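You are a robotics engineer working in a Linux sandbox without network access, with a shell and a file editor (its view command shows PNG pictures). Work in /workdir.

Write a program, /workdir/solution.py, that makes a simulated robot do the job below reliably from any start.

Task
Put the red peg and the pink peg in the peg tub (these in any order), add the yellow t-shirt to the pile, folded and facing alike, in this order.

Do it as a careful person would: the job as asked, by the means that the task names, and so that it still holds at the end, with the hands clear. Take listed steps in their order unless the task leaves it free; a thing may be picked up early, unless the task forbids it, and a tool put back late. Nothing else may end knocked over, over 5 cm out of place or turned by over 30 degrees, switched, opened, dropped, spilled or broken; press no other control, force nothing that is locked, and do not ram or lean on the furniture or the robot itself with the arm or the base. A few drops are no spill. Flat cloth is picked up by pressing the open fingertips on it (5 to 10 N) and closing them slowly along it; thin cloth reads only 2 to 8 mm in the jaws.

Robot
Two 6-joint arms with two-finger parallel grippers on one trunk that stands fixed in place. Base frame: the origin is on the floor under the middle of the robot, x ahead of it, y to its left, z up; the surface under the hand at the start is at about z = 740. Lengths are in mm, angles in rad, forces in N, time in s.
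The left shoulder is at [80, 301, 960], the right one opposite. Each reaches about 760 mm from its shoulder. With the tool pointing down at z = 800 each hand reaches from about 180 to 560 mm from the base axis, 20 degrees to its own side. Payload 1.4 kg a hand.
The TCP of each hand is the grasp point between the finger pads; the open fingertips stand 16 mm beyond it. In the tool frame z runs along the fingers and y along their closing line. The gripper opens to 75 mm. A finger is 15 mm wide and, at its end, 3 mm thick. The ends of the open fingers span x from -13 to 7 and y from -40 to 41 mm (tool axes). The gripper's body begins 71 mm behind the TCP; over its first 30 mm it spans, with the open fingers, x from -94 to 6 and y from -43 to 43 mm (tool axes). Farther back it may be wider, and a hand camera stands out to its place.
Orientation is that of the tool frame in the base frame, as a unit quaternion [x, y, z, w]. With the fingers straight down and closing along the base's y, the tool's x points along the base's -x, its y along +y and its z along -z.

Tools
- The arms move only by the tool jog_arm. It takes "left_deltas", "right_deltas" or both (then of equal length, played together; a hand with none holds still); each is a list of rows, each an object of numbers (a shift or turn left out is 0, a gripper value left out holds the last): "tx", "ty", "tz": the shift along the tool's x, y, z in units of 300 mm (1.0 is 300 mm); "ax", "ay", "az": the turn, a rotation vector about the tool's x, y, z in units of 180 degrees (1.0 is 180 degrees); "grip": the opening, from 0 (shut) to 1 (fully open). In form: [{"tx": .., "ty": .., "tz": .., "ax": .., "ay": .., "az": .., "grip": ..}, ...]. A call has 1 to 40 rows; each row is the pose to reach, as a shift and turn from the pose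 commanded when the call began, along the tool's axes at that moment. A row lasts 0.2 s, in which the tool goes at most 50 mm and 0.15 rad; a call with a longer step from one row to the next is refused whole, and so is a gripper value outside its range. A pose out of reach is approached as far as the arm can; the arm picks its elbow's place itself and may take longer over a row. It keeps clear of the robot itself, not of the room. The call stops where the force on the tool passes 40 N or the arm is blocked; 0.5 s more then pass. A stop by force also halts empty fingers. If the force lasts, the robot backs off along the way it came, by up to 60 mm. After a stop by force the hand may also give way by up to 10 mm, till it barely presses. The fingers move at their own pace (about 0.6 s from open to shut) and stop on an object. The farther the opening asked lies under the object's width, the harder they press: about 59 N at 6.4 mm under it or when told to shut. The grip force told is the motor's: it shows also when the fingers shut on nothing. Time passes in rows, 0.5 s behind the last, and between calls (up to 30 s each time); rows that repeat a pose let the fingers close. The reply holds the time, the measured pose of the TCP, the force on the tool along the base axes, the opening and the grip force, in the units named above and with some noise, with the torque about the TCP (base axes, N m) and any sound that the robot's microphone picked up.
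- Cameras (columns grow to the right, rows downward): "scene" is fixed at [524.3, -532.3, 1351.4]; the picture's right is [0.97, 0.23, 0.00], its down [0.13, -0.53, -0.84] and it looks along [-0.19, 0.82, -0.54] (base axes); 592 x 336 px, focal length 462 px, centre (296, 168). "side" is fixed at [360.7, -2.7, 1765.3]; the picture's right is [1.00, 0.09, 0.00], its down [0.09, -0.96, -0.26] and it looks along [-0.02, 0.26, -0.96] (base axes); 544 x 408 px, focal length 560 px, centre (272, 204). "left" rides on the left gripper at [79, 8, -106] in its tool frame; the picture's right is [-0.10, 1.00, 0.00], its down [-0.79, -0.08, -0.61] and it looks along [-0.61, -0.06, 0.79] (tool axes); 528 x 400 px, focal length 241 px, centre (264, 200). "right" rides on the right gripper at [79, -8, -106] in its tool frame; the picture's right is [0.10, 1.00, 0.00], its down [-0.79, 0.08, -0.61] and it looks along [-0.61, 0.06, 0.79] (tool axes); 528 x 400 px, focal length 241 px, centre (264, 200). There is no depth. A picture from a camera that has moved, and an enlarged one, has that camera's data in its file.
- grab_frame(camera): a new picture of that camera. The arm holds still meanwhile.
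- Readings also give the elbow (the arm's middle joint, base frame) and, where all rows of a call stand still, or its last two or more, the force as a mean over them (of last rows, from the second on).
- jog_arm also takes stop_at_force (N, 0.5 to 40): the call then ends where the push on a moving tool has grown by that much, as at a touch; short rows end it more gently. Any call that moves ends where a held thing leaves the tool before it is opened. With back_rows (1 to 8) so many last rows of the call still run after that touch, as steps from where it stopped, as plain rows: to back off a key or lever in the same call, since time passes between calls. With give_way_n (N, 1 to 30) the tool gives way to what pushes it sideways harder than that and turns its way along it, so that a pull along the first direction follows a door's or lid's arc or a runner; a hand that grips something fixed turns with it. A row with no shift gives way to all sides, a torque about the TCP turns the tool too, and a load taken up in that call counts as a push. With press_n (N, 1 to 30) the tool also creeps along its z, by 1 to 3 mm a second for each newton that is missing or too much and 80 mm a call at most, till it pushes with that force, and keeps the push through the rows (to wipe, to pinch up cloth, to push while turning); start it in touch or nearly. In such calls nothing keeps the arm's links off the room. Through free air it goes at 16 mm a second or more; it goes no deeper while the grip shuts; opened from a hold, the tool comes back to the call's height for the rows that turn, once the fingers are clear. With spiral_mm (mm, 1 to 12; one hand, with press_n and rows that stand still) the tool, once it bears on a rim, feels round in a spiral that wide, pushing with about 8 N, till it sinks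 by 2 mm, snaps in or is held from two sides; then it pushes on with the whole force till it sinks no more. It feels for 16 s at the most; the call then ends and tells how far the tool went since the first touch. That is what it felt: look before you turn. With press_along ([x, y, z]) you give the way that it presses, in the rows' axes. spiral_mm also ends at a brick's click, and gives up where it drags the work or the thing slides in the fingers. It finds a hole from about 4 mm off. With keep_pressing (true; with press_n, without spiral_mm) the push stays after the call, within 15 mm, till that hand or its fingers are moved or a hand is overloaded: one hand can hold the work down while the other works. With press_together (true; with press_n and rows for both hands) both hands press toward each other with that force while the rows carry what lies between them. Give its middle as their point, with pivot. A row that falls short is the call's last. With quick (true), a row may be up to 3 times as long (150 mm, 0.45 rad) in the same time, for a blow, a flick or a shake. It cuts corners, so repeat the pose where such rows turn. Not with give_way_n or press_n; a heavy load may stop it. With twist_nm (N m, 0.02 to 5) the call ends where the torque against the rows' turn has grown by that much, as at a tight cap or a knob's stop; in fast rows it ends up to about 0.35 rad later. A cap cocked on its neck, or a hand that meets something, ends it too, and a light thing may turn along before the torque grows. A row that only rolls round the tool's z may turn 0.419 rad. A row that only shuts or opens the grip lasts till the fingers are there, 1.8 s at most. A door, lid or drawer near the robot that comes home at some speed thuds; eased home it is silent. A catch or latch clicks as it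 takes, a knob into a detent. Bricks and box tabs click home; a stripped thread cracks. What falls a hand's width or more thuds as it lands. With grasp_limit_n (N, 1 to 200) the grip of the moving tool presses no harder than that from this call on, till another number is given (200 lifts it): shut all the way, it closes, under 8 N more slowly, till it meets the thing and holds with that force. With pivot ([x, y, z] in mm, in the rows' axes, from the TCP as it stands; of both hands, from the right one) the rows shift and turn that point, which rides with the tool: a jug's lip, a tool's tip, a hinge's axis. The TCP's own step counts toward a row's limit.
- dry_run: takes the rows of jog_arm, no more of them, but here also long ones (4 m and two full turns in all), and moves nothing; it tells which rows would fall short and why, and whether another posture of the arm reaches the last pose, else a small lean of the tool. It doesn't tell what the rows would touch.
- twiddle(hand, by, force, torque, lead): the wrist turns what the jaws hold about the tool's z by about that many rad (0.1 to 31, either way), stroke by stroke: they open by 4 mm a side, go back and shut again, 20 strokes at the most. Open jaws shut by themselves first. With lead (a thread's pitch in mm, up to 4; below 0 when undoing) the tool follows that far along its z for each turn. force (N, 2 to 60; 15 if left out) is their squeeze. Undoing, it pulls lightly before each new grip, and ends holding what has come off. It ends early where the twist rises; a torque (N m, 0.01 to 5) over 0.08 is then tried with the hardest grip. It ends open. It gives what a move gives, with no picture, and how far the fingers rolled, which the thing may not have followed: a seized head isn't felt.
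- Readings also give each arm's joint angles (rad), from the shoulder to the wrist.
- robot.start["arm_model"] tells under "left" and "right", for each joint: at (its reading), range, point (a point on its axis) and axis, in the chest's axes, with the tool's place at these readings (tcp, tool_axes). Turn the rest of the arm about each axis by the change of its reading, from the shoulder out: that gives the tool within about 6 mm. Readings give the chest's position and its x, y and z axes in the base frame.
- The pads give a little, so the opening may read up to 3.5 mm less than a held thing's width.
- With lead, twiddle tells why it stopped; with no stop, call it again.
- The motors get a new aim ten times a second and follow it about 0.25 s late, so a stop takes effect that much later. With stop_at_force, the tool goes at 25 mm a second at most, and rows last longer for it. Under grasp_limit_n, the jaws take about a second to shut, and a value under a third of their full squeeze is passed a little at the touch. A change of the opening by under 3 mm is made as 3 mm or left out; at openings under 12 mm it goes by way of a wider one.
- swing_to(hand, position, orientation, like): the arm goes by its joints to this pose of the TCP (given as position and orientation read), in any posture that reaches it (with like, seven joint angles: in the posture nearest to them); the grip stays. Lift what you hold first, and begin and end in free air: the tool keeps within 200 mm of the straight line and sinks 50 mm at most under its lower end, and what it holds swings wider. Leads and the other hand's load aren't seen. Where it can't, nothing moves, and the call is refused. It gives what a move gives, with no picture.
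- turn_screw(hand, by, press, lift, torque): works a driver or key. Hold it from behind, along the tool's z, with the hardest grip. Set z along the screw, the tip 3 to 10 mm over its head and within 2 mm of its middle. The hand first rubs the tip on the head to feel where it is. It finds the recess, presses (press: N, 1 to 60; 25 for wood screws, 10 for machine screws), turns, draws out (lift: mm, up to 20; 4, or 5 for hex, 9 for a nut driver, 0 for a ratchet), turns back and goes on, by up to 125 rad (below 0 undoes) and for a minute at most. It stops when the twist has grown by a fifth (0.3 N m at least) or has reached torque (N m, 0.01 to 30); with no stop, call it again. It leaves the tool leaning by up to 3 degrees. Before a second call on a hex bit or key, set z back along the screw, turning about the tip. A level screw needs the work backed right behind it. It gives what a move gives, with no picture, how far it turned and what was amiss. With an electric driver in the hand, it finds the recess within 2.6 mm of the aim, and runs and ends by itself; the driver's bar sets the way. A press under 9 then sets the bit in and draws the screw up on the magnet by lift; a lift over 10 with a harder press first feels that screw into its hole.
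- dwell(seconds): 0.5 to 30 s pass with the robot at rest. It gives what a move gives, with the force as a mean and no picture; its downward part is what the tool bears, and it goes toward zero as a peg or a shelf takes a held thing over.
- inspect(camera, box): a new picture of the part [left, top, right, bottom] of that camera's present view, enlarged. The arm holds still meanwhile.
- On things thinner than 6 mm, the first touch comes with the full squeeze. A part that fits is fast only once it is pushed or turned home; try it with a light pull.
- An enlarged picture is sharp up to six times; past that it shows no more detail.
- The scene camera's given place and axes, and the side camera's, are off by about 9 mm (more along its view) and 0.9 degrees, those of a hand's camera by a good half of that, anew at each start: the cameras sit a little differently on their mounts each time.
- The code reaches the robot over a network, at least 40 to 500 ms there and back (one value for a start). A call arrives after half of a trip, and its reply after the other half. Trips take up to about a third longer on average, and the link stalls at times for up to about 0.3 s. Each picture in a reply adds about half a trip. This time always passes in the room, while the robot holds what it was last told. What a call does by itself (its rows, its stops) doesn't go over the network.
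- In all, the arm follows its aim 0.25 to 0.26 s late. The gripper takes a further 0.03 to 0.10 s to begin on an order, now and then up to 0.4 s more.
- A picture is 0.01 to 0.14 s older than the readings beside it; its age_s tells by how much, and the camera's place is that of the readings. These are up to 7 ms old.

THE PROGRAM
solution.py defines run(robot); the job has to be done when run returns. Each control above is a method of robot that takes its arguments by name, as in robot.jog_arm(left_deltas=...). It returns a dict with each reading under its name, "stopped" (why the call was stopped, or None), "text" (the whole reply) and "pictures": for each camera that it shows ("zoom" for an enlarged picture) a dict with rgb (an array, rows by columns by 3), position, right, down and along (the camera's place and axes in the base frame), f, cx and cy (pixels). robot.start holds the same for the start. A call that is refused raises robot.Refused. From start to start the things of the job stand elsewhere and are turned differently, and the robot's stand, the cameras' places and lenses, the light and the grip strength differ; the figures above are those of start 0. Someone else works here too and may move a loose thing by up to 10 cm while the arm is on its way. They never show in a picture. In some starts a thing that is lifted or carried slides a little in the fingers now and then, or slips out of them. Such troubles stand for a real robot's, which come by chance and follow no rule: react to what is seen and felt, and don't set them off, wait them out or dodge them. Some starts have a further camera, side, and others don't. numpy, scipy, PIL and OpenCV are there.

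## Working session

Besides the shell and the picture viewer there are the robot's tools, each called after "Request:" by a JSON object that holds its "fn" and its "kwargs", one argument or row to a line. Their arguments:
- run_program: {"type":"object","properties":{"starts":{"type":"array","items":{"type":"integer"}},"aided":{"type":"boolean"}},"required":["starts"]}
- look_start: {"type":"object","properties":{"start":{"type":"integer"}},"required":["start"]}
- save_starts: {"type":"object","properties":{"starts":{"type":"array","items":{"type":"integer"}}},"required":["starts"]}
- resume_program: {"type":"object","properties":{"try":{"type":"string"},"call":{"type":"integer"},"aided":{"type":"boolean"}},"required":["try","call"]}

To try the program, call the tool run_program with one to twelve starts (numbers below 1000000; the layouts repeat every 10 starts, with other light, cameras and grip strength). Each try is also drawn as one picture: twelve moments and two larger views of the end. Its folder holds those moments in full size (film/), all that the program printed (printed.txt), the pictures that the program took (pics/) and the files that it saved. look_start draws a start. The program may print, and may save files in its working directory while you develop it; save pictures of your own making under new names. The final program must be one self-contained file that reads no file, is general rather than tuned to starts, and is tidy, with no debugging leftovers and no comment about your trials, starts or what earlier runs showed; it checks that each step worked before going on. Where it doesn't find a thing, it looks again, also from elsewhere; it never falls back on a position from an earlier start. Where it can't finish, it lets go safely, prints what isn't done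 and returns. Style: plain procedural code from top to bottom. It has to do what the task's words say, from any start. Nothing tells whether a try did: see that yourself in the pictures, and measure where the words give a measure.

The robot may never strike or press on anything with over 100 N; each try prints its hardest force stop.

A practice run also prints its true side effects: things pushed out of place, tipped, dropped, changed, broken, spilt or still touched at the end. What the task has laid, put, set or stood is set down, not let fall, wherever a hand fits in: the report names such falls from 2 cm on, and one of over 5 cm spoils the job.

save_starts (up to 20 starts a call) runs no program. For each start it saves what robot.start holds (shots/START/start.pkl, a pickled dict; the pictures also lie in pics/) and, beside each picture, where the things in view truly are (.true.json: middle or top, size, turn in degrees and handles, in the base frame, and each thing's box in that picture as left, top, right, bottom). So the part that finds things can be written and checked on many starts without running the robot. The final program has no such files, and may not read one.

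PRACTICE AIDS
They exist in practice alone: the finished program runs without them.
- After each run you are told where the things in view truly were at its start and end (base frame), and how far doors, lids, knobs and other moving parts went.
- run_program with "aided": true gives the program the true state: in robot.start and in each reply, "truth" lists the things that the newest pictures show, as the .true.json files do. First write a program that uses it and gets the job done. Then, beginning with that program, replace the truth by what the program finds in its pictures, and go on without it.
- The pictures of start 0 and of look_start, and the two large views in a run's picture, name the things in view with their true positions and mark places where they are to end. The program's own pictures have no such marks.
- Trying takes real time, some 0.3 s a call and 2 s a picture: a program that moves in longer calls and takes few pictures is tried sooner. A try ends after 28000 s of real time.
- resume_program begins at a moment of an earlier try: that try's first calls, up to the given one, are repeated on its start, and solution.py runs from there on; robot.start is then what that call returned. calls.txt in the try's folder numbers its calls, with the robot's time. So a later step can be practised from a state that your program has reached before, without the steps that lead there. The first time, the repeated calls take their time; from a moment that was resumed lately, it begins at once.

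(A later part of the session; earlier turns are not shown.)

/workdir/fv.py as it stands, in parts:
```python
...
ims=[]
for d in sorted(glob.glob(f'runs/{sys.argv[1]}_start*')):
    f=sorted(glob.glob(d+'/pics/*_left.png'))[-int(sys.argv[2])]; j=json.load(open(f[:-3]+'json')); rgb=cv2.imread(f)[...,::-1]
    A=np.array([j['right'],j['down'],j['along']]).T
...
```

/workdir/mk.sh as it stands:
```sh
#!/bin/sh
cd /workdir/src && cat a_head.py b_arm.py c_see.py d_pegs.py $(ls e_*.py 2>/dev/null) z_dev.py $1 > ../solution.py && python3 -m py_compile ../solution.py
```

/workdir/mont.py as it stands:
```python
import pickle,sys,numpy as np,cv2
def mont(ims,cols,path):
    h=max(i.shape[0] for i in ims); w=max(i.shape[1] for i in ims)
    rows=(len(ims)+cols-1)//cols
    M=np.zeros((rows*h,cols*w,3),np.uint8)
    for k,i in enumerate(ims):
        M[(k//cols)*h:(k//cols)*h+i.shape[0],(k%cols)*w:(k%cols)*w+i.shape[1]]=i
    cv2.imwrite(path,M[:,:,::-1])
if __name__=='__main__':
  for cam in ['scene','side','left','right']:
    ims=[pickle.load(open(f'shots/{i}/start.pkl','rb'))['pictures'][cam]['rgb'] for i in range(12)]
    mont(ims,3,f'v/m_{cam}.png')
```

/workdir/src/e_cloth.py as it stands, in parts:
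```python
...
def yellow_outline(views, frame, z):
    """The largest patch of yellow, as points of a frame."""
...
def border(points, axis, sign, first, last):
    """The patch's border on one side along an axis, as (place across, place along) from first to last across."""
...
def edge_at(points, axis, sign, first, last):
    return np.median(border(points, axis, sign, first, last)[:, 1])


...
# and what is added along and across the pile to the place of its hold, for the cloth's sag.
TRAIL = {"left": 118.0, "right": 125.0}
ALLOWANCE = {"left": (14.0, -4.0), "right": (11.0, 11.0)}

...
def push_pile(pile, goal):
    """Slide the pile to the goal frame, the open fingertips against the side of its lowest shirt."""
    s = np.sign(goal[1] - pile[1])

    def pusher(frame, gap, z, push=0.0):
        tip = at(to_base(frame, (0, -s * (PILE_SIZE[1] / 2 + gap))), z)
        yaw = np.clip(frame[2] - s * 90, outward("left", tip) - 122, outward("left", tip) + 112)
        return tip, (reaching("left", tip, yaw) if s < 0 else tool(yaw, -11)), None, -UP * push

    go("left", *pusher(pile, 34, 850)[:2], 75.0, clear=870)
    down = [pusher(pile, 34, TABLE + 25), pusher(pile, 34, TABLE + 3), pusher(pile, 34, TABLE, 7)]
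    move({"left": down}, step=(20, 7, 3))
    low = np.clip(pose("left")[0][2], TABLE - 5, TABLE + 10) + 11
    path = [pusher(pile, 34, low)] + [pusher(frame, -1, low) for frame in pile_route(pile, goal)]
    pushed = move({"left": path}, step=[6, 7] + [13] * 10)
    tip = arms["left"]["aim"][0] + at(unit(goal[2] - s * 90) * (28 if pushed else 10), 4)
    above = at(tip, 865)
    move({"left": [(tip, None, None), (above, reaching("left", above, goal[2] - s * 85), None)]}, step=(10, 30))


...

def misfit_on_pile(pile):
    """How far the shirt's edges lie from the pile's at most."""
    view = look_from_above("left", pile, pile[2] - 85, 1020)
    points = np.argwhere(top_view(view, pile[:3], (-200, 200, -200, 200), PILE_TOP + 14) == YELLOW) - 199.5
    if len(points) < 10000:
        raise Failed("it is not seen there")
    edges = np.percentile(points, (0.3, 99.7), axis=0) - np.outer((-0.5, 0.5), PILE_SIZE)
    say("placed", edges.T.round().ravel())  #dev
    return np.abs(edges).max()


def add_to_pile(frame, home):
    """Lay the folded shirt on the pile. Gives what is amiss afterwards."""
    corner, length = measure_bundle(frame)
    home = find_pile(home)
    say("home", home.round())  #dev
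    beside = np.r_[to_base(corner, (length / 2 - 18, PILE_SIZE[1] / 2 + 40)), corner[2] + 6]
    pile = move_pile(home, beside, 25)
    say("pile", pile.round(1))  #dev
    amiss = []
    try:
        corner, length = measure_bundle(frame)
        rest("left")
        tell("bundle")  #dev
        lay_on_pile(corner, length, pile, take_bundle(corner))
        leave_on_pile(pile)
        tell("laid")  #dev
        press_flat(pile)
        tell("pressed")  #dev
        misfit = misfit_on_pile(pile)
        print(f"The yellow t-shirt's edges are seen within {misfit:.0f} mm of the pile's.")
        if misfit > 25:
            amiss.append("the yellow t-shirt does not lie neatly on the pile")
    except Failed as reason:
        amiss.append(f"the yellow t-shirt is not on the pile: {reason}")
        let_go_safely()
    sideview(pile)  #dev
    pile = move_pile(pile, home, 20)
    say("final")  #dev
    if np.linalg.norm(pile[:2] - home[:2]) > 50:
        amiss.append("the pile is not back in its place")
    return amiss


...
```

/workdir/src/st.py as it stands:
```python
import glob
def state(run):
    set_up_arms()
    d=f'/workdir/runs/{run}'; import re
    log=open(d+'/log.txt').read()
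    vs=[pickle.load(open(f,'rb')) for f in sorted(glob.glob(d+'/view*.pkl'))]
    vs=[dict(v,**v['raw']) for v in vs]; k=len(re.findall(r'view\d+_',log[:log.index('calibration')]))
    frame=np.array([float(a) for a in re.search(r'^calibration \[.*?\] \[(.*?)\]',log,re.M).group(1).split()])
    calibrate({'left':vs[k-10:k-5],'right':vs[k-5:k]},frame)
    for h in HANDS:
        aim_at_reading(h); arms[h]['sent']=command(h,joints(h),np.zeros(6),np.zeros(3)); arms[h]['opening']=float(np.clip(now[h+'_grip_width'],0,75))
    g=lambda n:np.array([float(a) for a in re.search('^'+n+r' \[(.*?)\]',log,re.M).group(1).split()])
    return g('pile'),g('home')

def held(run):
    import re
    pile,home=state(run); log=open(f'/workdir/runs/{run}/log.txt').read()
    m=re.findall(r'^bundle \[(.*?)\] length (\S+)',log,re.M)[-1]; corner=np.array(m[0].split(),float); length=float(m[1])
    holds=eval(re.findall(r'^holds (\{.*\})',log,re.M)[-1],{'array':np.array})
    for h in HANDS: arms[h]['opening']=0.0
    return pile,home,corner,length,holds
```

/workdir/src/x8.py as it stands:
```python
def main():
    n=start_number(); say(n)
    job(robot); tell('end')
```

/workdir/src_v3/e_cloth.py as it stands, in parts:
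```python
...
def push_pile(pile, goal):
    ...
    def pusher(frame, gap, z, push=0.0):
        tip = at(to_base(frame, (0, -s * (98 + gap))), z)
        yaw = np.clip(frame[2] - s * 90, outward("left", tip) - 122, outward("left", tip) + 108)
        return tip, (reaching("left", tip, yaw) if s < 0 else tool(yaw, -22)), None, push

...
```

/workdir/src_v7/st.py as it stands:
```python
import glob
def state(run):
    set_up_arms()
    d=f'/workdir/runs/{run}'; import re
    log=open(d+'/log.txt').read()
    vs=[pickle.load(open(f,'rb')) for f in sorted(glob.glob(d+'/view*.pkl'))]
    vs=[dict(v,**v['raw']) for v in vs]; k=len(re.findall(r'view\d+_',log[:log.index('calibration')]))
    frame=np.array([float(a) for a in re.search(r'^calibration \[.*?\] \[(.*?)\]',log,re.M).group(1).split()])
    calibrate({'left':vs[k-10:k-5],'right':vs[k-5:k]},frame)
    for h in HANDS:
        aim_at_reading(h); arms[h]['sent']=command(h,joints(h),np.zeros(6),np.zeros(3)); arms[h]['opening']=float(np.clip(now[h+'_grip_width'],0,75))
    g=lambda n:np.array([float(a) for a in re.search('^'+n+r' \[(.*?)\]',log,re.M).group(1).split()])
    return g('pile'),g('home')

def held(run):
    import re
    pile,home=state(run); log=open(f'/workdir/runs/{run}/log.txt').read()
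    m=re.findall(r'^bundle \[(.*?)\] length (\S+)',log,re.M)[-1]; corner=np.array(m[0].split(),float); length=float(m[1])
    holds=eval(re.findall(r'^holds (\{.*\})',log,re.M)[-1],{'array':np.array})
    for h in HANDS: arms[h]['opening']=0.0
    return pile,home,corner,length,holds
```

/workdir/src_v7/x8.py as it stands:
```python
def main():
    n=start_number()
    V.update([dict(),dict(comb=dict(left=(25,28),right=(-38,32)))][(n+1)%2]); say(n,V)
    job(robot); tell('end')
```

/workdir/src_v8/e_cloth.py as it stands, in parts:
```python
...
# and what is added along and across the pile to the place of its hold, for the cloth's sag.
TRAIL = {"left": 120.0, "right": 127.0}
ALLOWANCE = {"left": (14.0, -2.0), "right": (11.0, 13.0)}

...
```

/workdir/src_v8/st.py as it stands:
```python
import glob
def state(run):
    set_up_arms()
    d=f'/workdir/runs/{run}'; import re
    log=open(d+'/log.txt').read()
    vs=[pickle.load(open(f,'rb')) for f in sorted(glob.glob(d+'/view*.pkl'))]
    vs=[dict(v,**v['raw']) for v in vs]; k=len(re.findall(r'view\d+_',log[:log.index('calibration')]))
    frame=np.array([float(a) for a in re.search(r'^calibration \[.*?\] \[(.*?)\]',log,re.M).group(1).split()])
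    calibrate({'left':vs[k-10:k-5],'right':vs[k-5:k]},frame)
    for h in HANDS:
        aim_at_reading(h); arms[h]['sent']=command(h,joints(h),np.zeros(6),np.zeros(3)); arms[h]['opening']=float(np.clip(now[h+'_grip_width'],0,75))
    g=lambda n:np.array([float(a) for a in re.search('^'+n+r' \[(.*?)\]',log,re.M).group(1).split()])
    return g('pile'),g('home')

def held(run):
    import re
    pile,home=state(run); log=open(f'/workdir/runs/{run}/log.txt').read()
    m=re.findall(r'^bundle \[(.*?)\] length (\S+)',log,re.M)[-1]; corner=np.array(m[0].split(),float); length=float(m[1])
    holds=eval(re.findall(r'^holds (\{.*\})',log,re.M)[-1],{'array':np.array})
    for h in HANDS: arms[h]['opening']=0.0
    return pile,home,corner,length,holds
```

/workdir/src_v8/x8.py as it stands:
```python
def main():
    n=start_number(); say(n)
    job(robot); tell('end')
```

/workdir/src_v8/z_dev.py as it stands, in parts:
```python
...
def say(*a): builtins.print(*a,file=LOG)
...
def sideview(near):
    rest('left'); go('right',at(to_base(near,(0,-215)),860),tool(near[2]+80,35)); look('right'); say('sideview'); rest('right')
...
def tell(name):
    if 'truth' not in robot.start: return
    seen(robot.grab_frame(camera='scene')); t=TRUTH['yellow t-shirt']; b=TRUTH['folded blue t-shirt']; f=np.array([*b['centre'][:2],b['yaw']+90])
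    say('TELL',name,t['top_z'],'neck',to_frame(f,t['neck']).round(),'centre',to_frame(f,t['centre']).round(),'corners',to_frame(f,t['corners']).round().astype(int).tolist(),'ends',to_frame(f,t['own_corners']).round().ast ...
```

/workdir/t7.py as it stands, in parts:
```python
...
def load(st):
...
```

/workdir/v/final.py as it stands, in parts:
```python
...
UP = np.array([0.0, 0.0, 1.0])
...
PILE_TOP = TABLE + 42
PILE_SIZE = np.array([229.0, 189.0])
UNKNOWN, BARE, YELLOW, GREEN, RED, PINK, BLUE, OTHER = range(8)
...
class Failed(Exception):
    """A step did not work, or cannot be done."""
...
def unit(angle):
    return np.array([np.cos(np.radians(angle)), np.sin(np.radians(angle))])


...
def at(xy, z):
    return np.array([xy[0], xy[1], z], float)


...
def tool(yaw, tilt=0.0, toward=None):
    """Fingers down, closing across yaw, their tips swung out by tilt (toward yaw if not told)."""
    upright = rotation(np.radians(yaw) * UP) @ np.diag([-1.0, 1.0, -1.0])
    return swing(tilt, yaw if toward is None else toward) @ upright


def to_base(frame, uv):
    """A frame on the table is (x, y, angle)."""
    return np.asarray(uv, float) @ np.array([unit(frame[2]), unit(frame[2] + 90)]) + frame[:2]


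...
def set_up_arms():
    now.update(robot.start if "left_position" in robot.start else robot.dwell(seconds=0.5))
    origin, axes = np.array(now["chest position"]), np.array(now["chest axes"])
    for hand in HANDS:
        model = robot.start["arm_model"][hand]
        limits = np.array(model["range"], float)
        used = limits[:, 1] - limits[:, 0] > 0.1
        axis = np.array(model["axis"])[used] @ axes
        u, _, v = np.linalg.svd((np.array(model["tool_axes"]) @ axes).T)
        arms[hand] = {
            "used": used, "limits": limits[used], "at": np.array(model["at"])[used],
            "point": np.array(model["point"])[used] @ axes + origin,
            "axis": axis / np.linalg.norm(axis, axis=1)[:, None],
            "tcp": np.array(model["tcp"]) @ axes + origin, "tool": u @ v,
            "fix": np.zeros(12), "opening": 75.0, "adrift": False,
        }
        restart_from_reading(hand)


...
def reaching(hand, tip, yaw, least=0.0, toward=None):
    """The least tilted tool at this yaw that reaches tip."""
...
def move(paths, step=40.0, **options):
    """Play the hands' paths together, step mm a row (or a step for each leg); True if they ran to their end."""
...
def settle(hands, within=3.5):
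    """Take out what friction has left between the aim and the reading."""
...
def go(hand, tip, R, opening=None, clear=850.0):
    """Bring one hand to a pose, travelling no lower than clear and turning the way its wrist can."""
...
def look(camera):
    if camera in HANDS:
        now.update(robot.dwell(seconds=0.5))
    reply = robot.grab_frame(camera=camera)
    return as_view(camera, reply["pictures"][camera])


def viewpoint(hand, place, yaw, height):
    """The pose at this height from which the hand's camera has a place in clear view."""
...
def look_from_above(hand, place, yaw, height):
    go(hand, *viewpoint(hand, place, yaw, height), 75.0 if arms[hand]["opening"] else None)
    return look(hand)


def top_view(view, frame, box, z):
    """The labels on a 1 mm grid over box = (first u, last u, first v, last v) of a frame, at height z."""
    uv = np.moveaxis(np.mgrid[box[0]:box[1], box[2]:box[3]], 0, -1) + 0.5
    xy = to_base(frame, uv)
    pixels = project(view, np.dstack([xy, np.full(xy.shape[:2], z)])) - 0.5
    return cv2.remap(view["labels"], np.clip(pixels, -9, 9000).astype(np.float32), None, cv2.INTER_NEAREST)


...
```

```bash
cd /workdir; grep -hE "^TELL|wipe|Trace|Error" runs/054_start124/log.txt | cut -c1-220; python3 rr.py 4 0.8 "(-145,145,-150,125,800)" 054 SHOT
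```

```text
TELL start 817.0 neck [106.  -1.] centre [-8. -3.] corners [[-98, -97], [84, -96], [94, 94], [-109, 71]] ends [[84, 24], [81, -25], [31, 48], [18, 76]] 0.27
Traceback (most recent call last):
  File "solution.py", line 1433, in wipeTraceback (most recent call last):
  File "/workdir/rr.py", line 26, in <module>
    p=[float(a) for a in re.search(r'^pile \[(.*)\]',open(d+'/log.txt').read(),re.M).group(1).split()]; b=(p[0]+box[0],p[0]+box[1],p[1]+box[2],p[1]+box[3],box[4])
       ~~~~~^^^
ValueError: could not convert string to float: '181.4]'
```

View /workdir/v/p.png

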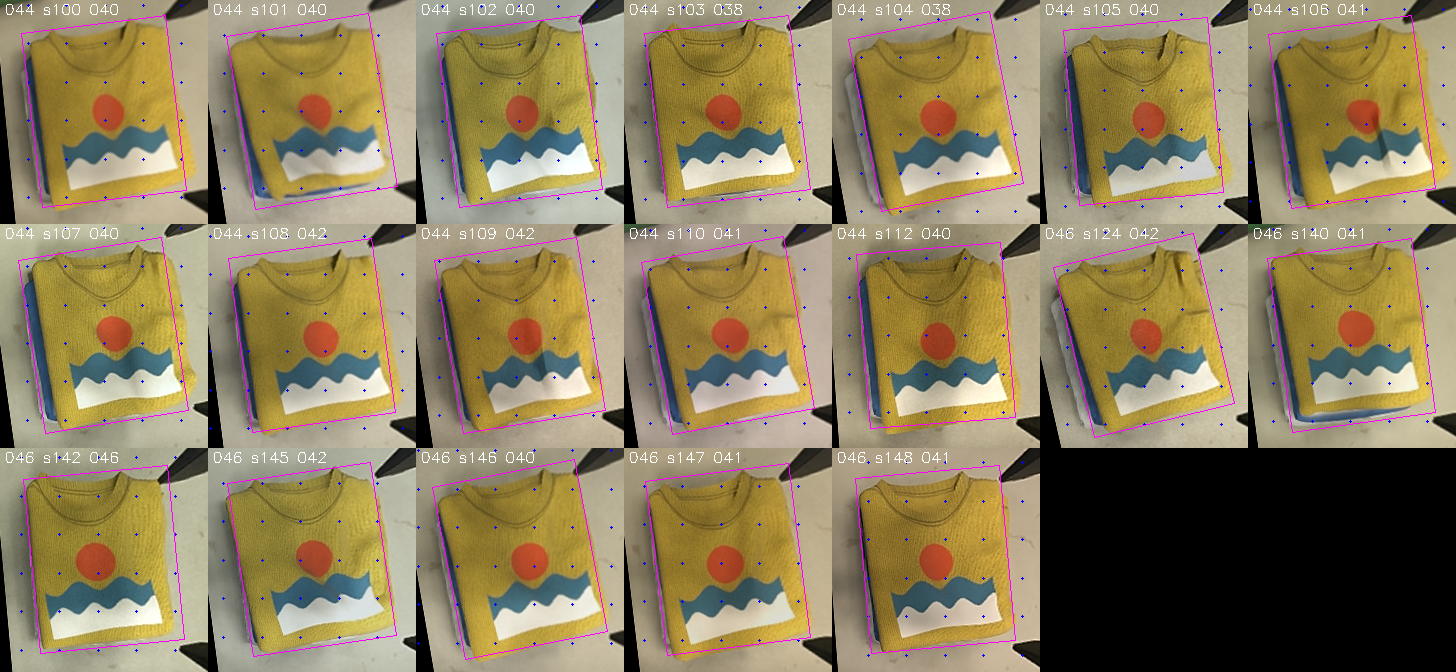

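```bash
cd /workdir && tail -3 runs/054_start124/log.txt; sed -i "s/r'^pile \\\\\[(.\*)\\\\\]'/r'^pile \\\\[(.*?)\\\\]'/" rr.py; grep -n "\^pile" rr.py | cut -c1-120; cd src && cat > x15.py <<'EOF'
def shot(pile,n):
    tell(n); go('left',*viewpoint('left',to_base(pile,(0,-70)),pile[2]-85,1000),75.0); look('left'); say('SHOT',n)
def wipe(pile,us,v0=-20,v1=-105,z=14,push=3,tilt=45,step=10):
    R = tool(pile[2] + 4, tilt, pile[2] + 74)
    P=lambda u,v,h: at(to_base(pile,(u,v)),PILE_TOP+h)
    go('left',P(us[0],v0,80),R,0.0)
    for u in us:
        move({'left':[(P(u,v0,60),R,None),(P(u,v0,z+12),R,None),(P(u,v0,z),R,None,-UP*push)]},step=(30,10,4))
        move({'left':[(P(u,v1,z),R,None,-UP*push)]},step=step)
        move({'left':[(P(u,v1-15,60),R,None)]},step=15)
    move({"left": [(at(to_base(pile, (0, -100)), 880), tool(0, 25, 60), 40.0)]})
def main():
    pile,home=state('046_start124'); say('pile',pile,home); shot(pile,'start')
    wipe(pile,[85],z=18,push=0); shot(pile,'w85 z18')
    wipe(pile,[85],z=12,push=3); shot(pile,'w85 z12')
    wipe(pile,[25],z=12,push=3); shot(pile,'w25 z12')
EOF
cd .. && ./mk.sh "st.py x15.py" && echo ok
```

```text
    raise Failed(f"the {hand} hand cannot reach {np.round(tip)}")
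<run_path>.Failed: the right hand cannot reach [503. 251. 824.]

26:                    p=[float(a) for a in re.search(r'^pile \[(.*?)\]',open(d+'/log.txt').read(),re.M).group(1).split(
ok
```

Request:
{"fn": "resume_program", "kwargs": {
  "try": "046_start124",
  "call": 179,
  "aided": true
}}

```text
start 124: the program ran to its end; ended at 401 s after 31 calls; force stops 0; side effects: tee pile was pushed out of place; picture: runs/055_start124/film.png
truly, at the start (base frame, mm): red peg middle [295.0, 330.0, 748.0], turned 8.0 degrees; peg tub middle [663.0, 443.0, 757.0], turned 142.0 degrees; pink peg middle [411.0, 286.0, 748.0], turned -7.0 degrees; yellow t-shirt middle [491.0, 100.0, 742.0], its own corners (two of the hem, then the upper outer ends) [[259.0, -67.0, 742.0], [260.0, 266.0, 742.0], [606.0, 352.0, 743.0], [606.0, -153.0, 743.0]], the middle of its top edge [694.0, 100.0, 742.0], 100% lying open; folded blue t-shirt middle [403.0, 480.0, 771.0], turned -81.0 degrees; folded white t-shirt middle [403.0, 489.0, 750.0], turned -84.0 degrees; side panel middle [285.0, -295.0, 768.0], turned -90.0 degrees; side panel middle [337.0, -295.0, 768.0], turned -90.0 degrees; green roof middle [425.0, -291.0, 750.0], turned -90.0 degrees
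truly, at the end (base frame, mm): red peg middle [671.0, 456.0, 752.0], turned -42.0 degrees; peg tub middle [664.0, 443.0, 757.0], turned 142.0 degrees; pink peg middle [648.0, 442.0, 752.0], turned -33.0 degrees; yellow t-shirt middle [424.0, 183.0, 786.0], its own corners (two of the hem, then the upper outer ends) [[508.0, 264.0, 783.0], [509.0, 144.0, 772.0], [475.0, 208.0, 792.0], [449.0, 239.0, 802.0]], the middle of its top edge [538.0, 154.0, 766.0], 24% lying open; side panel middle [285.0, -295.0, 768.0], turned -90.0 degrees; side panel middle [337.0, -295.0, 768.0], turned -90.0 degrees; long bench middle [295.0, -450.0, 749.0], turned -90.0 degrees; folded blue t-shirt middle [419.0, 245.0, 771.0], turned -79.0 degrees; green roof middle [425.0, -291.0, 750.0], turned -90.0 degrees; folded white t-shirt middle [419.0, 263.0, 750.0], turned -79.0 degrees; long bench middle [295.0, -565.0, 749.0], turned -90.0 degrees; driver seat middle [295.0, -660.0, 757.0], turned -90.0 degrees; floor board middle [548.0, -395.0, 779.0], turned -90.0 degrees; windscreen frame middle [295.0, -715.0, 768.0], turned -90.0 degrees
```

```bash
cd /workdir; grep -hE "^TELL|wipe|Trace|Error|Failed" runs/055_start124/log.txt | cut -c1-220; python3 rr.py 4 0.8 "(-145,145,-150,125,800)" 055 SHOT
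```

```text
TELL start 817.0 neck [106.  -1.] centre [-8. -3.] corners [[-98, -97], [84, -96], [94, 94], [-109, 71]] ends [[84, 24], [81, -25], [31, 48], [18, 76]] 0.27
  wipe:1433 t=357.9 r=21 |l [499 243 811] e[-5 -8 11] F[ 2 -2  1] w0.0 
  wipe:1434 t=360.6 r=38 |l [513 160 801] e[-10  -8   1] F[-12  10   1] w0.0 
  wipe:1435 t=362.1 r=45 |l [519 148 840] e[-8 -6 -2] F[ 6 -3 -2] w0.0 
  wipe:1436 t=363.9 r=48 |l [430 150 882] e[-9 -3  2] F[ 8 -6  0] w39.9 
TELL w85 z18 817.0 neck [105. -12.] centre [-7. -6.] corners [[-100, -98], [94, -101], [96, 85], [-115, 63]] ends [[84, 24], [82, -31], [32, 43], [19, 70]] 0.27
  wipe:1433 t=374.5 r=70 |l [496 243 799] e[-7 -8  5] F[ 1 -1  2] w0.0 
  wipe:1434 t=377.2 r=97 |l [513 161 788] e[-10  -8  -6] F[-13  10   1] w0.0 
  wipe:1435 t=378.8 r=110 |l [522 147 838] e[-5 -7 -4] F[ 6 -4 -2] w0.0 
  wipe:1436 t=380.6 r=113 |l [429 150 880] e[-10  -3   0] F[10 -6  1] w39.9 
TELL w85 z12 833.0 neck [105. -69.] centre [ -4. -32.] corners [[-114, -99], [72, -145], [98, 51], [-94, 50]] ends [[89, 6], [77, -87], [51, -2], [30, 30]] 0.27
  wipe:1433 t=390.9 r=135 |l [433 232 790] e[-12  -5  -4] F[ 2 -2  4] w0.0 
  wipe:1434 t=393.5 r=159 |l [455 145 790] e[ -9 -10  -4] F[-11   9   1] w0.0 
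  wipe:1435 t=395.3 r=171 |l [454 136 842] e[-14  -3   0] F[ 8 -5 -1] w0.0 
  wipe:1436 t=396.9 r=173 |l [430 150 879] e[-9 -3 -1] F[ 8 -8  2] w39.9 
TELL w25 z12 841.0 neck [  99. -112.] centre [ -7. -62.] corners [[-121, -111], [100, -131], [83, 30], [-95, 19]] ends [[91, 2], [69, -116], [48, -47], [28, -12]] 0.24
4
```

View /workdir/v/p.png

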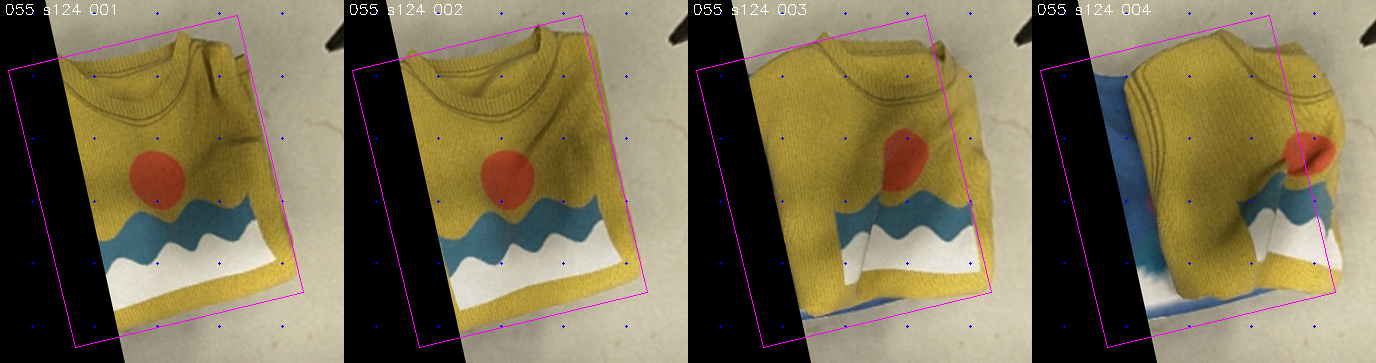

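```bash
cd /workdir && cat > bv.py <<'EOF'
import sys,glob,json,cv2,numpy as np
from mont import mont
# bv.py run : the last picture of the half-folded shirt on the table
ims=[]
for d in sorted(glob.glob(f'runs/{sys.argv[1]}_start*')):
    for f in sorted(glob.glob(d+'/pics/*_left.png'))[::-1]:
        j=json.load(open(f[:-3]+'json'))
        if j['position'][1]<230 and j['position'][2]>1050 and int(f.split('/')[-1][:3])<int(sorted(glob.glob(d+'/pics/*_left.png'))[-2].split('/')[-1][:3]): break
    rgb=cv2.imread(f)[...,::-1]; A=np.array([j['right'],j['down'],j['along']]).T
    def top(cx,cy,half,res):
        X,Y=np.meshgrid(np.arange(cx+half,cx-half,-res),np.arange(cy+half,cy-half,-res),indexing='ij')
        q=(np.dstack([X,Y,X*0+755])-j['position'])@A; p=q[...,:2]/np.maximum(q[...,2:],1e-3)*j['f']+[j['cx'],j['cy']]-.5
        return cv2.remap(np.ascontiguousarray(rgb),np.clip(p,-9,9000).astype('f4'),None,cv2.INTER_CUBIC),X,Y
    im,X,Y=top(440,0,220,3); i=im.astype(float)+1; m=(i[...,2]/i[...,1]<0.5)&(i[...,0]/i[...,1]>0.9)&(i[...,0]/i[...,1]<1.5)&(i[...,0]>60)
    im=top(np.median(X[m]),np.median(Y[m]),155,.9)[0]; im=np.clip(im*(215/np.percentile(im.max(2),90)),0,255).astype('u1')
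    cv2.putText(im,d[-8:],(4,14),0,.5,(255,255,255)); ims.append(im)
mont(ims,4,'v/p.png')
EOF
python3 bv.py 049; for d in runs/044_start* runs/046_start*; do echo "$(basename $d) $(awk '/^bundle/{n++} /MISSED/{print "("n")",$0}' $d/log.txt | tr '\n' ' ')"; done
```

```text
044_start100 () MISSED ['left'] [0.0, 2.1] 
044_start101 (2) MISSED ['right'] [5.8, 2.3] 
044_start102 (2) MISSED ['left'] [4.2, 7.5] 
044_start103 (2) MISSED ['left'] [4.6, 2.9] 
044_start104 (2) MISSED ['left'] [4.6, 6.0] 
044_start105 (2) MISSED ['left'] [3.7, 6.3] 
044_start106 (2) MISSED ['left'] [4.6, 7.3] 
044_start107 (2) MISSED ['right', 'left'] [3.2, 2.2] 
044_start108 (2) MISSED ['left'] [4.2, 6.3] 
044_start109 () MISSED ['left'] [0.0, 2.5] (2) MISSED ['left'] [3.7, 6.7] 
044_start110 (2) MISSED ['left'] [4.2, 4.6] 
044_start112 (2) MISSED ['left'] [4.2, 4.5] 
046_start124 (2) MISSED ['left'] [4.5, 6.9] 
046_start140 (2) MISSED ['left'] [4.5, 4.5] 
046_start141 
046_start142 
046_start145 () MISSED ['left'] [1.1, 1.6] (2) MISSED ['left'] [3.9, 6.9] 
046_start146 
046_start147 
046_start148 
```

View /workdir/v/p.png

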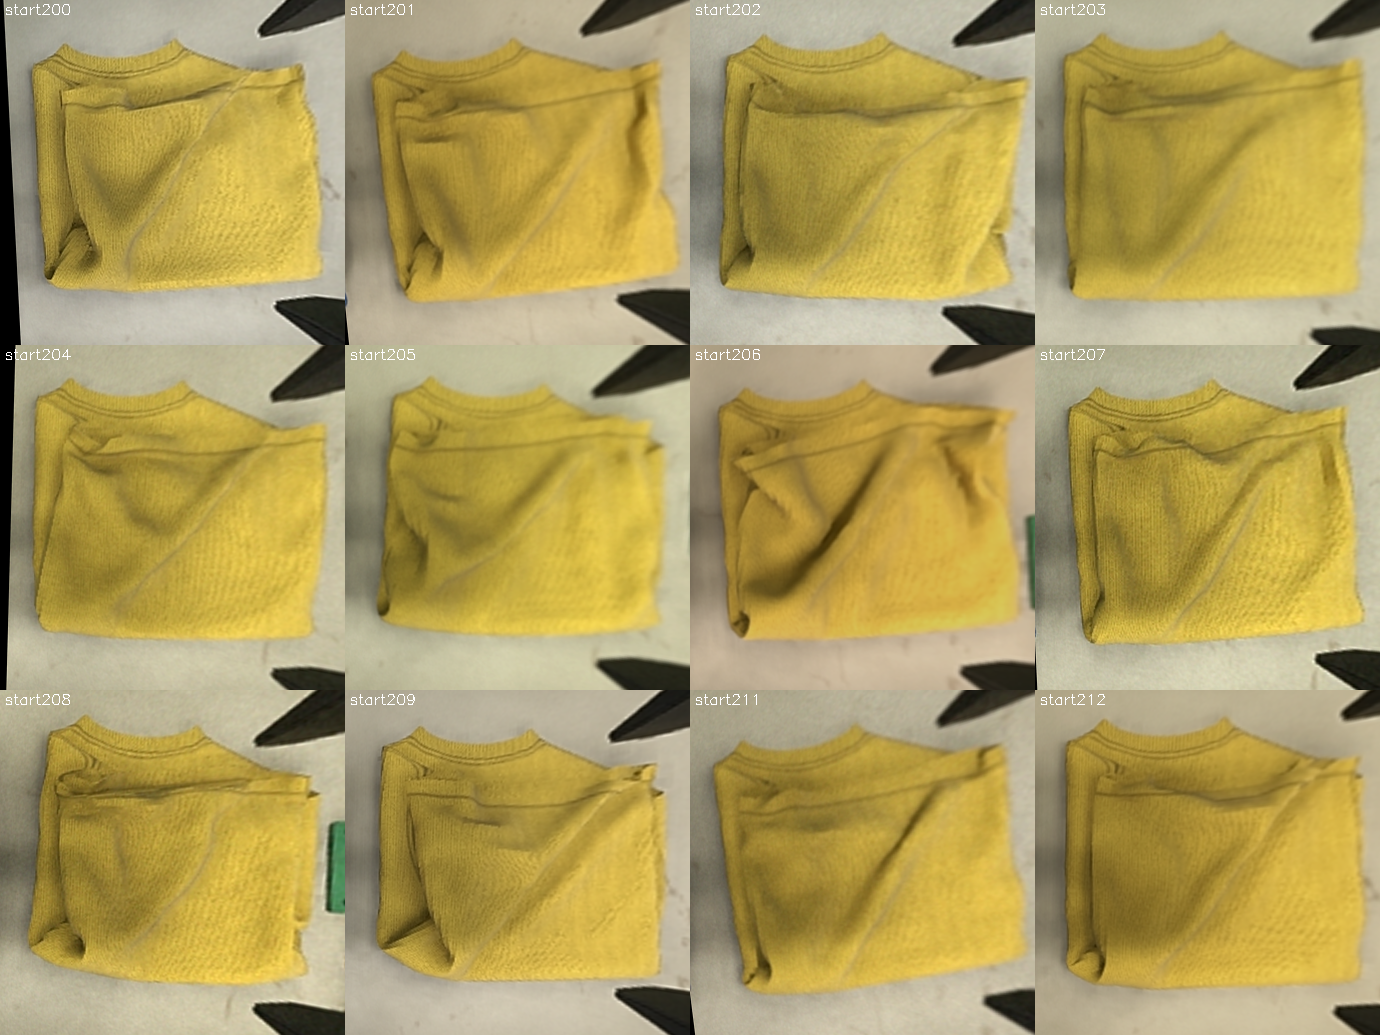

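```bash
cd /workdir/src && cat > x15.py <<'EOF'
def shot(pile,n):
    tell(n); view=look_from_above('left',to_base(pile,(0,-20)),pile[2]-85,1000); say('SHOT',n)
    points=yellow_outline([view],pile[:3],PILE_TOP+12)
    far=edge_at(points,0,1,-76,-64); top=edge_at(points,1,-1,far-16,far-6); out=border(points,1,-1,far-110,far-25)[:,1].min()
    say('EDGE',far,top,out,border(points,1,-1,-110,110)[::5,1].round())
    return far,top,out
def tug(pile,u,v,d,push=4):
    P=lambda v,h: at(to_base(pile,(u,v)),PILE_TOP+h)
    R=reaching('left',P(v,60),pile[2]-85)
    go('left',P(v,70),R,0.0)
    move({'left':[(P(v,38),R,None)]},step=15); settle(['left'])
    move({'left':[(P(v,16),R,None),(P(v,6),R,None,-UP*push)]},step=(8,4))
    way=at(unit(pile[2]-90),0)
    move({'left':[(P(v-d,6),R,None,way*push/2-UP*push)]*2},step=4)
    move({'left':[(P(v-d,30),R,None),(P(v-d,90),R,75.0)]},step=(8,30))
def main():
    pile,home=state('046_start124'); say('pile',pile,home); far,top,out=shot(pile,'start')
    tug(pile,far-10,top+12,12); far,top,out=shot(pile,'tug1')
    tug(pile,far-10,top+12,8); far,top,out=shot(pile,'tug2')
EOF
cd .. && ./mk.sh "st.py x15.py" && echo ok
```

```text
ok
```

Request:
{"fn": "resume_program", "kwargs": {
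  "try": "046_start124",
  "call": 179,
  "aided": true
}}

```text
start 124: the program ran to its end; ended at 378 s after 26 calls; force stops 0; side effects: tee pile was pushed out of place; picture: runs/056_start124/film.png
truly, at the start (base frame, mm): red peg middle [295.0, 330.0, 748.0], turned 8.0 degrees; peg tub middle [663.0, 443.0, 757.0], turned 142.0 degrees; pink peg middle [411.0, 286.0, 748.0], turned -7.0 degrees; yellow t-shirt middle [491.0, 100.0, 742.0], its own corners (two of the hem, then the upper outer ends) [[259.0, -67.0, 742.0], [260.0, 266.0, 742.0], [606.0, 352.0, 743.0], [606.0, -153.0, 743.0]], the middle of its top edge [694.0, 100.0, 742.0], 100% lying open; folded blue t-shirt middle [403.0, 480.0, 771.0], turned -81.0 degrees; folded white t-shirt middle [403.0, 489.0, 750.0], turned -84.0 degrees; side panel middle [285.0, -295.0, 768.0], turned -90.0 degrees; side panel middle [337.0, -295.0, 768.0], turned -90.0 degrees; green roof middle [425.0, -291.0, 750.0], turned -90.0 degrees
truly, at the end (base frame, mm): red peg middle [671.0, 456.0, 752.0], turned -42.0 degrees; peg tub middle [664.0, 443.0, 757.0], turned 142.0 degrees; pink peg middle [648.0, 442.0, 752.0], turned -33.0 degrees; yellow t-shirt middle [413.0, 241.0, 794.0], its own corners (two of the hem, then the upper outer ends) [[497.0, 285.0, 784.0], [503.0, 236.0, 796.0], [440.0, 297.0, 804.0], [422.0, 323.0, 801.0]], the middle of its top edge [524.0, 264.0, 783.0], 27% lying open; side panel middle [285.0, -295.0, 768.0], turned -90.0 degrees; side panel middle [337.0, -295.0, 768.0], turned -90.0 degrees; long bench middle [295.0, -450.0, 749.0], turned -90.0 degrees; folded blue t-shirt middle [419.0, 245.0, 771.0], turned -79.0 degrees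; green roof middle [425.0, -291.0, 750.0], turned -90.0 degrees; folded white t-shirt middle [419.0, 263.0, 750.0], turned -79.0 degrees; long bench middle [295.0, -565.0, 749.0], turned -90.0 degrees; driver seat middle [295.0, -660.0, 757.0], turned -90.0 degrees; floor board middle [548.0, -395.0, 779.0], turned -90.0 degrees; windscreen frame middle [295.0, -715.0, 768.0], turned -90.0 degrees
```

```bash
cd /workdir; grep -hE "^TELL|^EDGE|tug|settle|Trace|Error|Failed" runs/056_start124/log.txt | cut -c1-220; python3 rr.py 4 0.7 "(-145,145,-150,125,800)" 056 SHOT
```

```text
TELL start 817.0 neck [106.  -1.] centre [-8. -3.] corners [[-98, -97], [84, -96], [94, 94], [-109, 71]] ends [[84, 24], [81, -25], [31, 48], [18, 76]] 0.27
EDGE 99.0 -85.5 -94.5 [ 28. -94. -96. -96. -96. -96. -96. -94. -94. -96. -94. -94. -92. -92. -94. -92. -92. -94. -94. -92. -86. -68.]
  tug:1436 t=354.9 r=16 |l [508 194 819] e[-11  -6  -1] F[0 1 4] w0.0 
  settle:360 t=355.8 r=17 |l [510 196 818] e[-10  -4  -2] F[-8  3  0] w0.0 
  settle:360 t=356.6 r=17 |l [510 196 818] e[-10  -3  -2] F[-8  2  0] w0.0 
  tug:1437 t=358.4 r=29 |l [510 197 789] e[-10  -3   1] F[ 0 -1  7] w0.0 
  tug:1439 t=359.8 r=42 |l [510 185 789] e[-12  -3   1] F[-13   7   2] w0.0 
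  tug:1440 t=361.4 r=68 |l [516 184 877] e[-7 -4  5] F[ 0  0 -2] w75.0 
TELL tug1 815.0 neck [107.  -1.] centre [-8. -3.] corners [[-98, -97], [85, -99], [94, 94], [-109, 71]] ends [[84, 24], [81, -25], [31, 48], [18, 76]] 0.27
SHOT tug1
EDGE 102.5 -85.5 -93.5 [ 44. -88. -96. -94. -94. -94. -94. -94. -94. -92. -94. -92. -92. -94. -94. -92. -90. -90. -90. -92. -86. -80.]
  tug:1436 t=367.9 r=80 |l [512 197 818] e[-11  -3  -2] F[2 1 4] w0.0 
  settle:360 t=368.7 r=81 |l [514 201 818] e[-9  0 -2] F[-11   3   0] w0.0 
  settle:360 t=369.4 r=82 |l [512 200 818] e[-11   0  -2] F[-13   5   0] w0.0 
  tug:1437 t=371.3 r=100 |l [512 200 789] e[-11   0   1] F[-4  0  6] w0.0 
  tug:1439 t=372.5 r=122 |l [513 192 790] e[-12  -1   2] F[-14   8   3] w0.0 
  tug:1440 t=374.2 r=146 |l [516 192 861] e[ -9  -1 -11] F[-4  2 -2] w75.0 
TELL tug2 815.0 neck [107.  -1.] centre [-7. -3.] corners [[-98, -97], [84, -100], [95, 94], [-109, 71]] ends [[84, 24], [81, -25], [31, 47], [18, 76]] 0.27
SHOT tug2
EDGE 100.5 -87.5 -93.5 [ 38. -90. -94. -94. -94. -92. -92. -94. -92. -92. -92. -92. -92. -92. -92. -92. -90. -90. -90. -90. -88. -72.]
3
```

View /workdir/v/p.png

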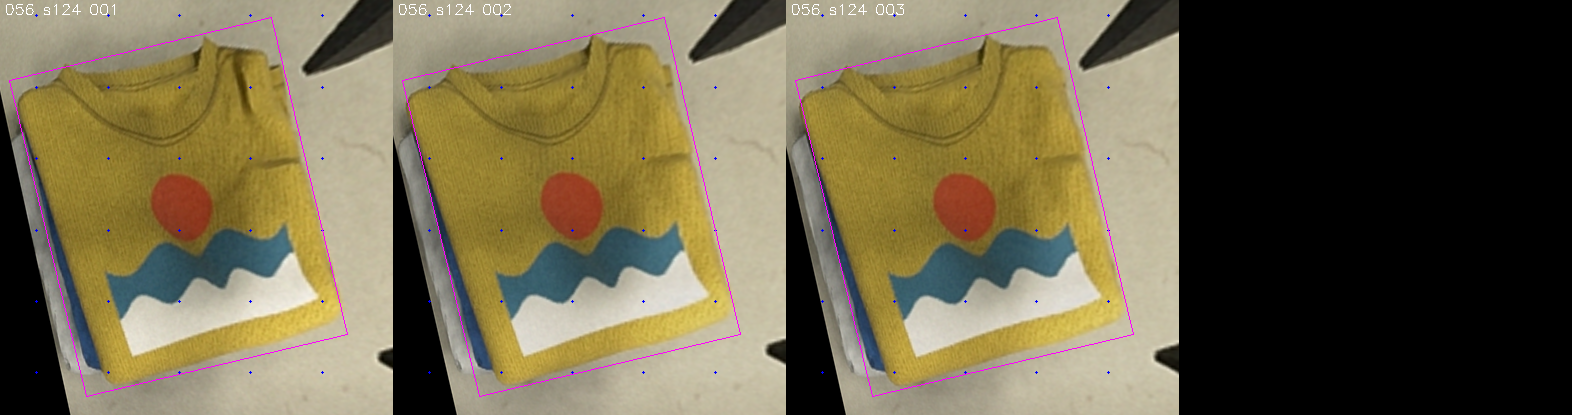

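```bash
cd /workdir && cp -r src src_v9 && python3 - <<'EOF'
p='src/e_cloth.py'; s=open(p).read()
def rep(a,b):
    global s
    assert s.count(a)==1,(a,s.count(a)); s=s.replace(a,b)
rep('TRAIL = {"left": 118.0, "right": 125.0}','TRAIL = {"left": 120.0, "right": 127.0}')
rep('ALLOWANCE = {"left": (14.0, -4.0), "right": (11.0, 11.0)}','ALLOWANCE = {"left": (14.0, -2.0), "right": (11.0, 13.0)}')
rep('tool(yaw, -11)','tool(yaw, -22)')
rep('TABLE + 10) + 11','TABLE + 10) + 4')
rep('''"""Slide the pile to the goal frame, the open fingertips against the side of its lowest shirt."""''','''"""Slide the pile to the goal frame, the open fingertips low against the side of its lowest shirt alone."""''')
i=s.index('def misfit_on_pile'); j=s.index('def add_to_pile')
s=s[:i]+'''def outline_on_pile(pile):
    """The yellow shirt as points of the pile's frame."""
    view = look_from_above("left", pile, pile[2] - 85, 1020)
    points = np.argwhere(top_view(view, pile[:3], (-200, 200, -200, 200), PILE_TOP + 14) == YELLOW) - 199.5
    if len(points) < 10000:
        raise Failed("it is not seen there")
    return points


def draw_out_shoulder(pile):
    """Pull the pleat out of the shoulder that was held, with a fingertip, so that it covers the layers below."""
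    points = outline_on_pile(pile)
    say("before")  #dev
    side = np.percentile(border(points, 1, -1, 0, 80)[:, 1], 10)
    end = edge_at(points, 0, 1, side + 22, side + 34)
    shoulder = edge_at(points, 1, -1, end - 16, end - 6)
    pull = np.clip(shoulder - side + 2, 8, 18)
    say("shoulder", side, end, shoulder, pull)  #dev

    def place(by, height):
        return at(to_base(pile, (end - 15, shoulder + 12 - by)), PILE_TOP + height)

    go("left", place(0, 70), reaching("left", place(0, 60), pile[2] - 85), 0.0)
    move({"left": [(place(0, 38), None, None)]}, step=15)
    settle(["left"])
    drag = at(2 * unit(pile[2] - 90), -4)
    move({"left": [(place(0, 16), None, None), (place(0, 6), None, None, -UP * 4)]}, step=(8, 4))
    move({"left": [(place(pull, 6), None, None, drag)] * 2}, step=4)
    move({"left": [(place(pull, 30), None, None), (place(pull, 90), None, 75.0)]}, step=(8, 30))


def misfit_on_pile(pile):
    """How far the shirt's edges lie from the pile's at most."""
    edges = np.percentile(outline_on_pile(pile), (0.3, 99.7), axis=0) - np.outer((-0.5, 0.5), PILE_SIZE)
    say("placed", edges.T.round().ravel())  #dev
    return np.abs(edges).max()


'''+s[j:]
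rep('''        tell("pressed")  #dev
''','''        tell("patted")  #dev
        draw_out_shoulder(pile)
        tell("pressed")  #dev
''')
rep('    sideview(pile)  #dev\n','')
open(p,'w').write(s)
EOF
sed -n '/^def add_to_pile/,/^def let_go_safely/p' src/e_cloth.py; ./mk.sh x8.py && echo built
```

```text
def add_to_pile(frame, home):
    """Lay the folded shirt on the pile. Gives what is amiss afterwards."""
    corner, length = measure_bundle(frame)
    home = find_pile(home)
    say("home", home.round())  #dev
    beside = np.r_[to_base(corner, (length / 2 - 18, PILE_SIZE[1] / 2 + 40)), corner[2] + 6]
    pile = move_pile(home, beside, 25)
    say("pile", pile.round(1))  #dev
    amiss = []
    try:
        corner, length = measure_bundle(frame)
        rest("left")
        tell("bundle")  #dev
        lay_on_pile(corner, length, pile, take_bundle(corner))
        leave_on_pile(pile)
        tell("laid")  #dev
        press_flat(pile)
        tell("patted")  #dev
        draw_out_shoulder(pile)
        tell("pressed")  #dev
        misfit = misfit_on_pile(pile)
        print(f"The yellow t-shirt's edges are seen within {misfit:.0f} mm of the pile's.")
        if misfit > 25:
            amiss.append("the yellow t-shirt does not lie neatly on the pile")
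    except Failed as reason:
        amiss.append(f"the yellow t-shirt is not on the pile: {reason}")
        let_go_safely()
    pile = move_pile(pile, home, 20)
    say("final")  #dev
    if np.linalg.norm(pile[:2] - home[:2]) > 50:
        amiss.append("the pile is not back in its place")
    return amiss


# ---------------------------------------------------------------- the job

def let_go_safely():
built
```

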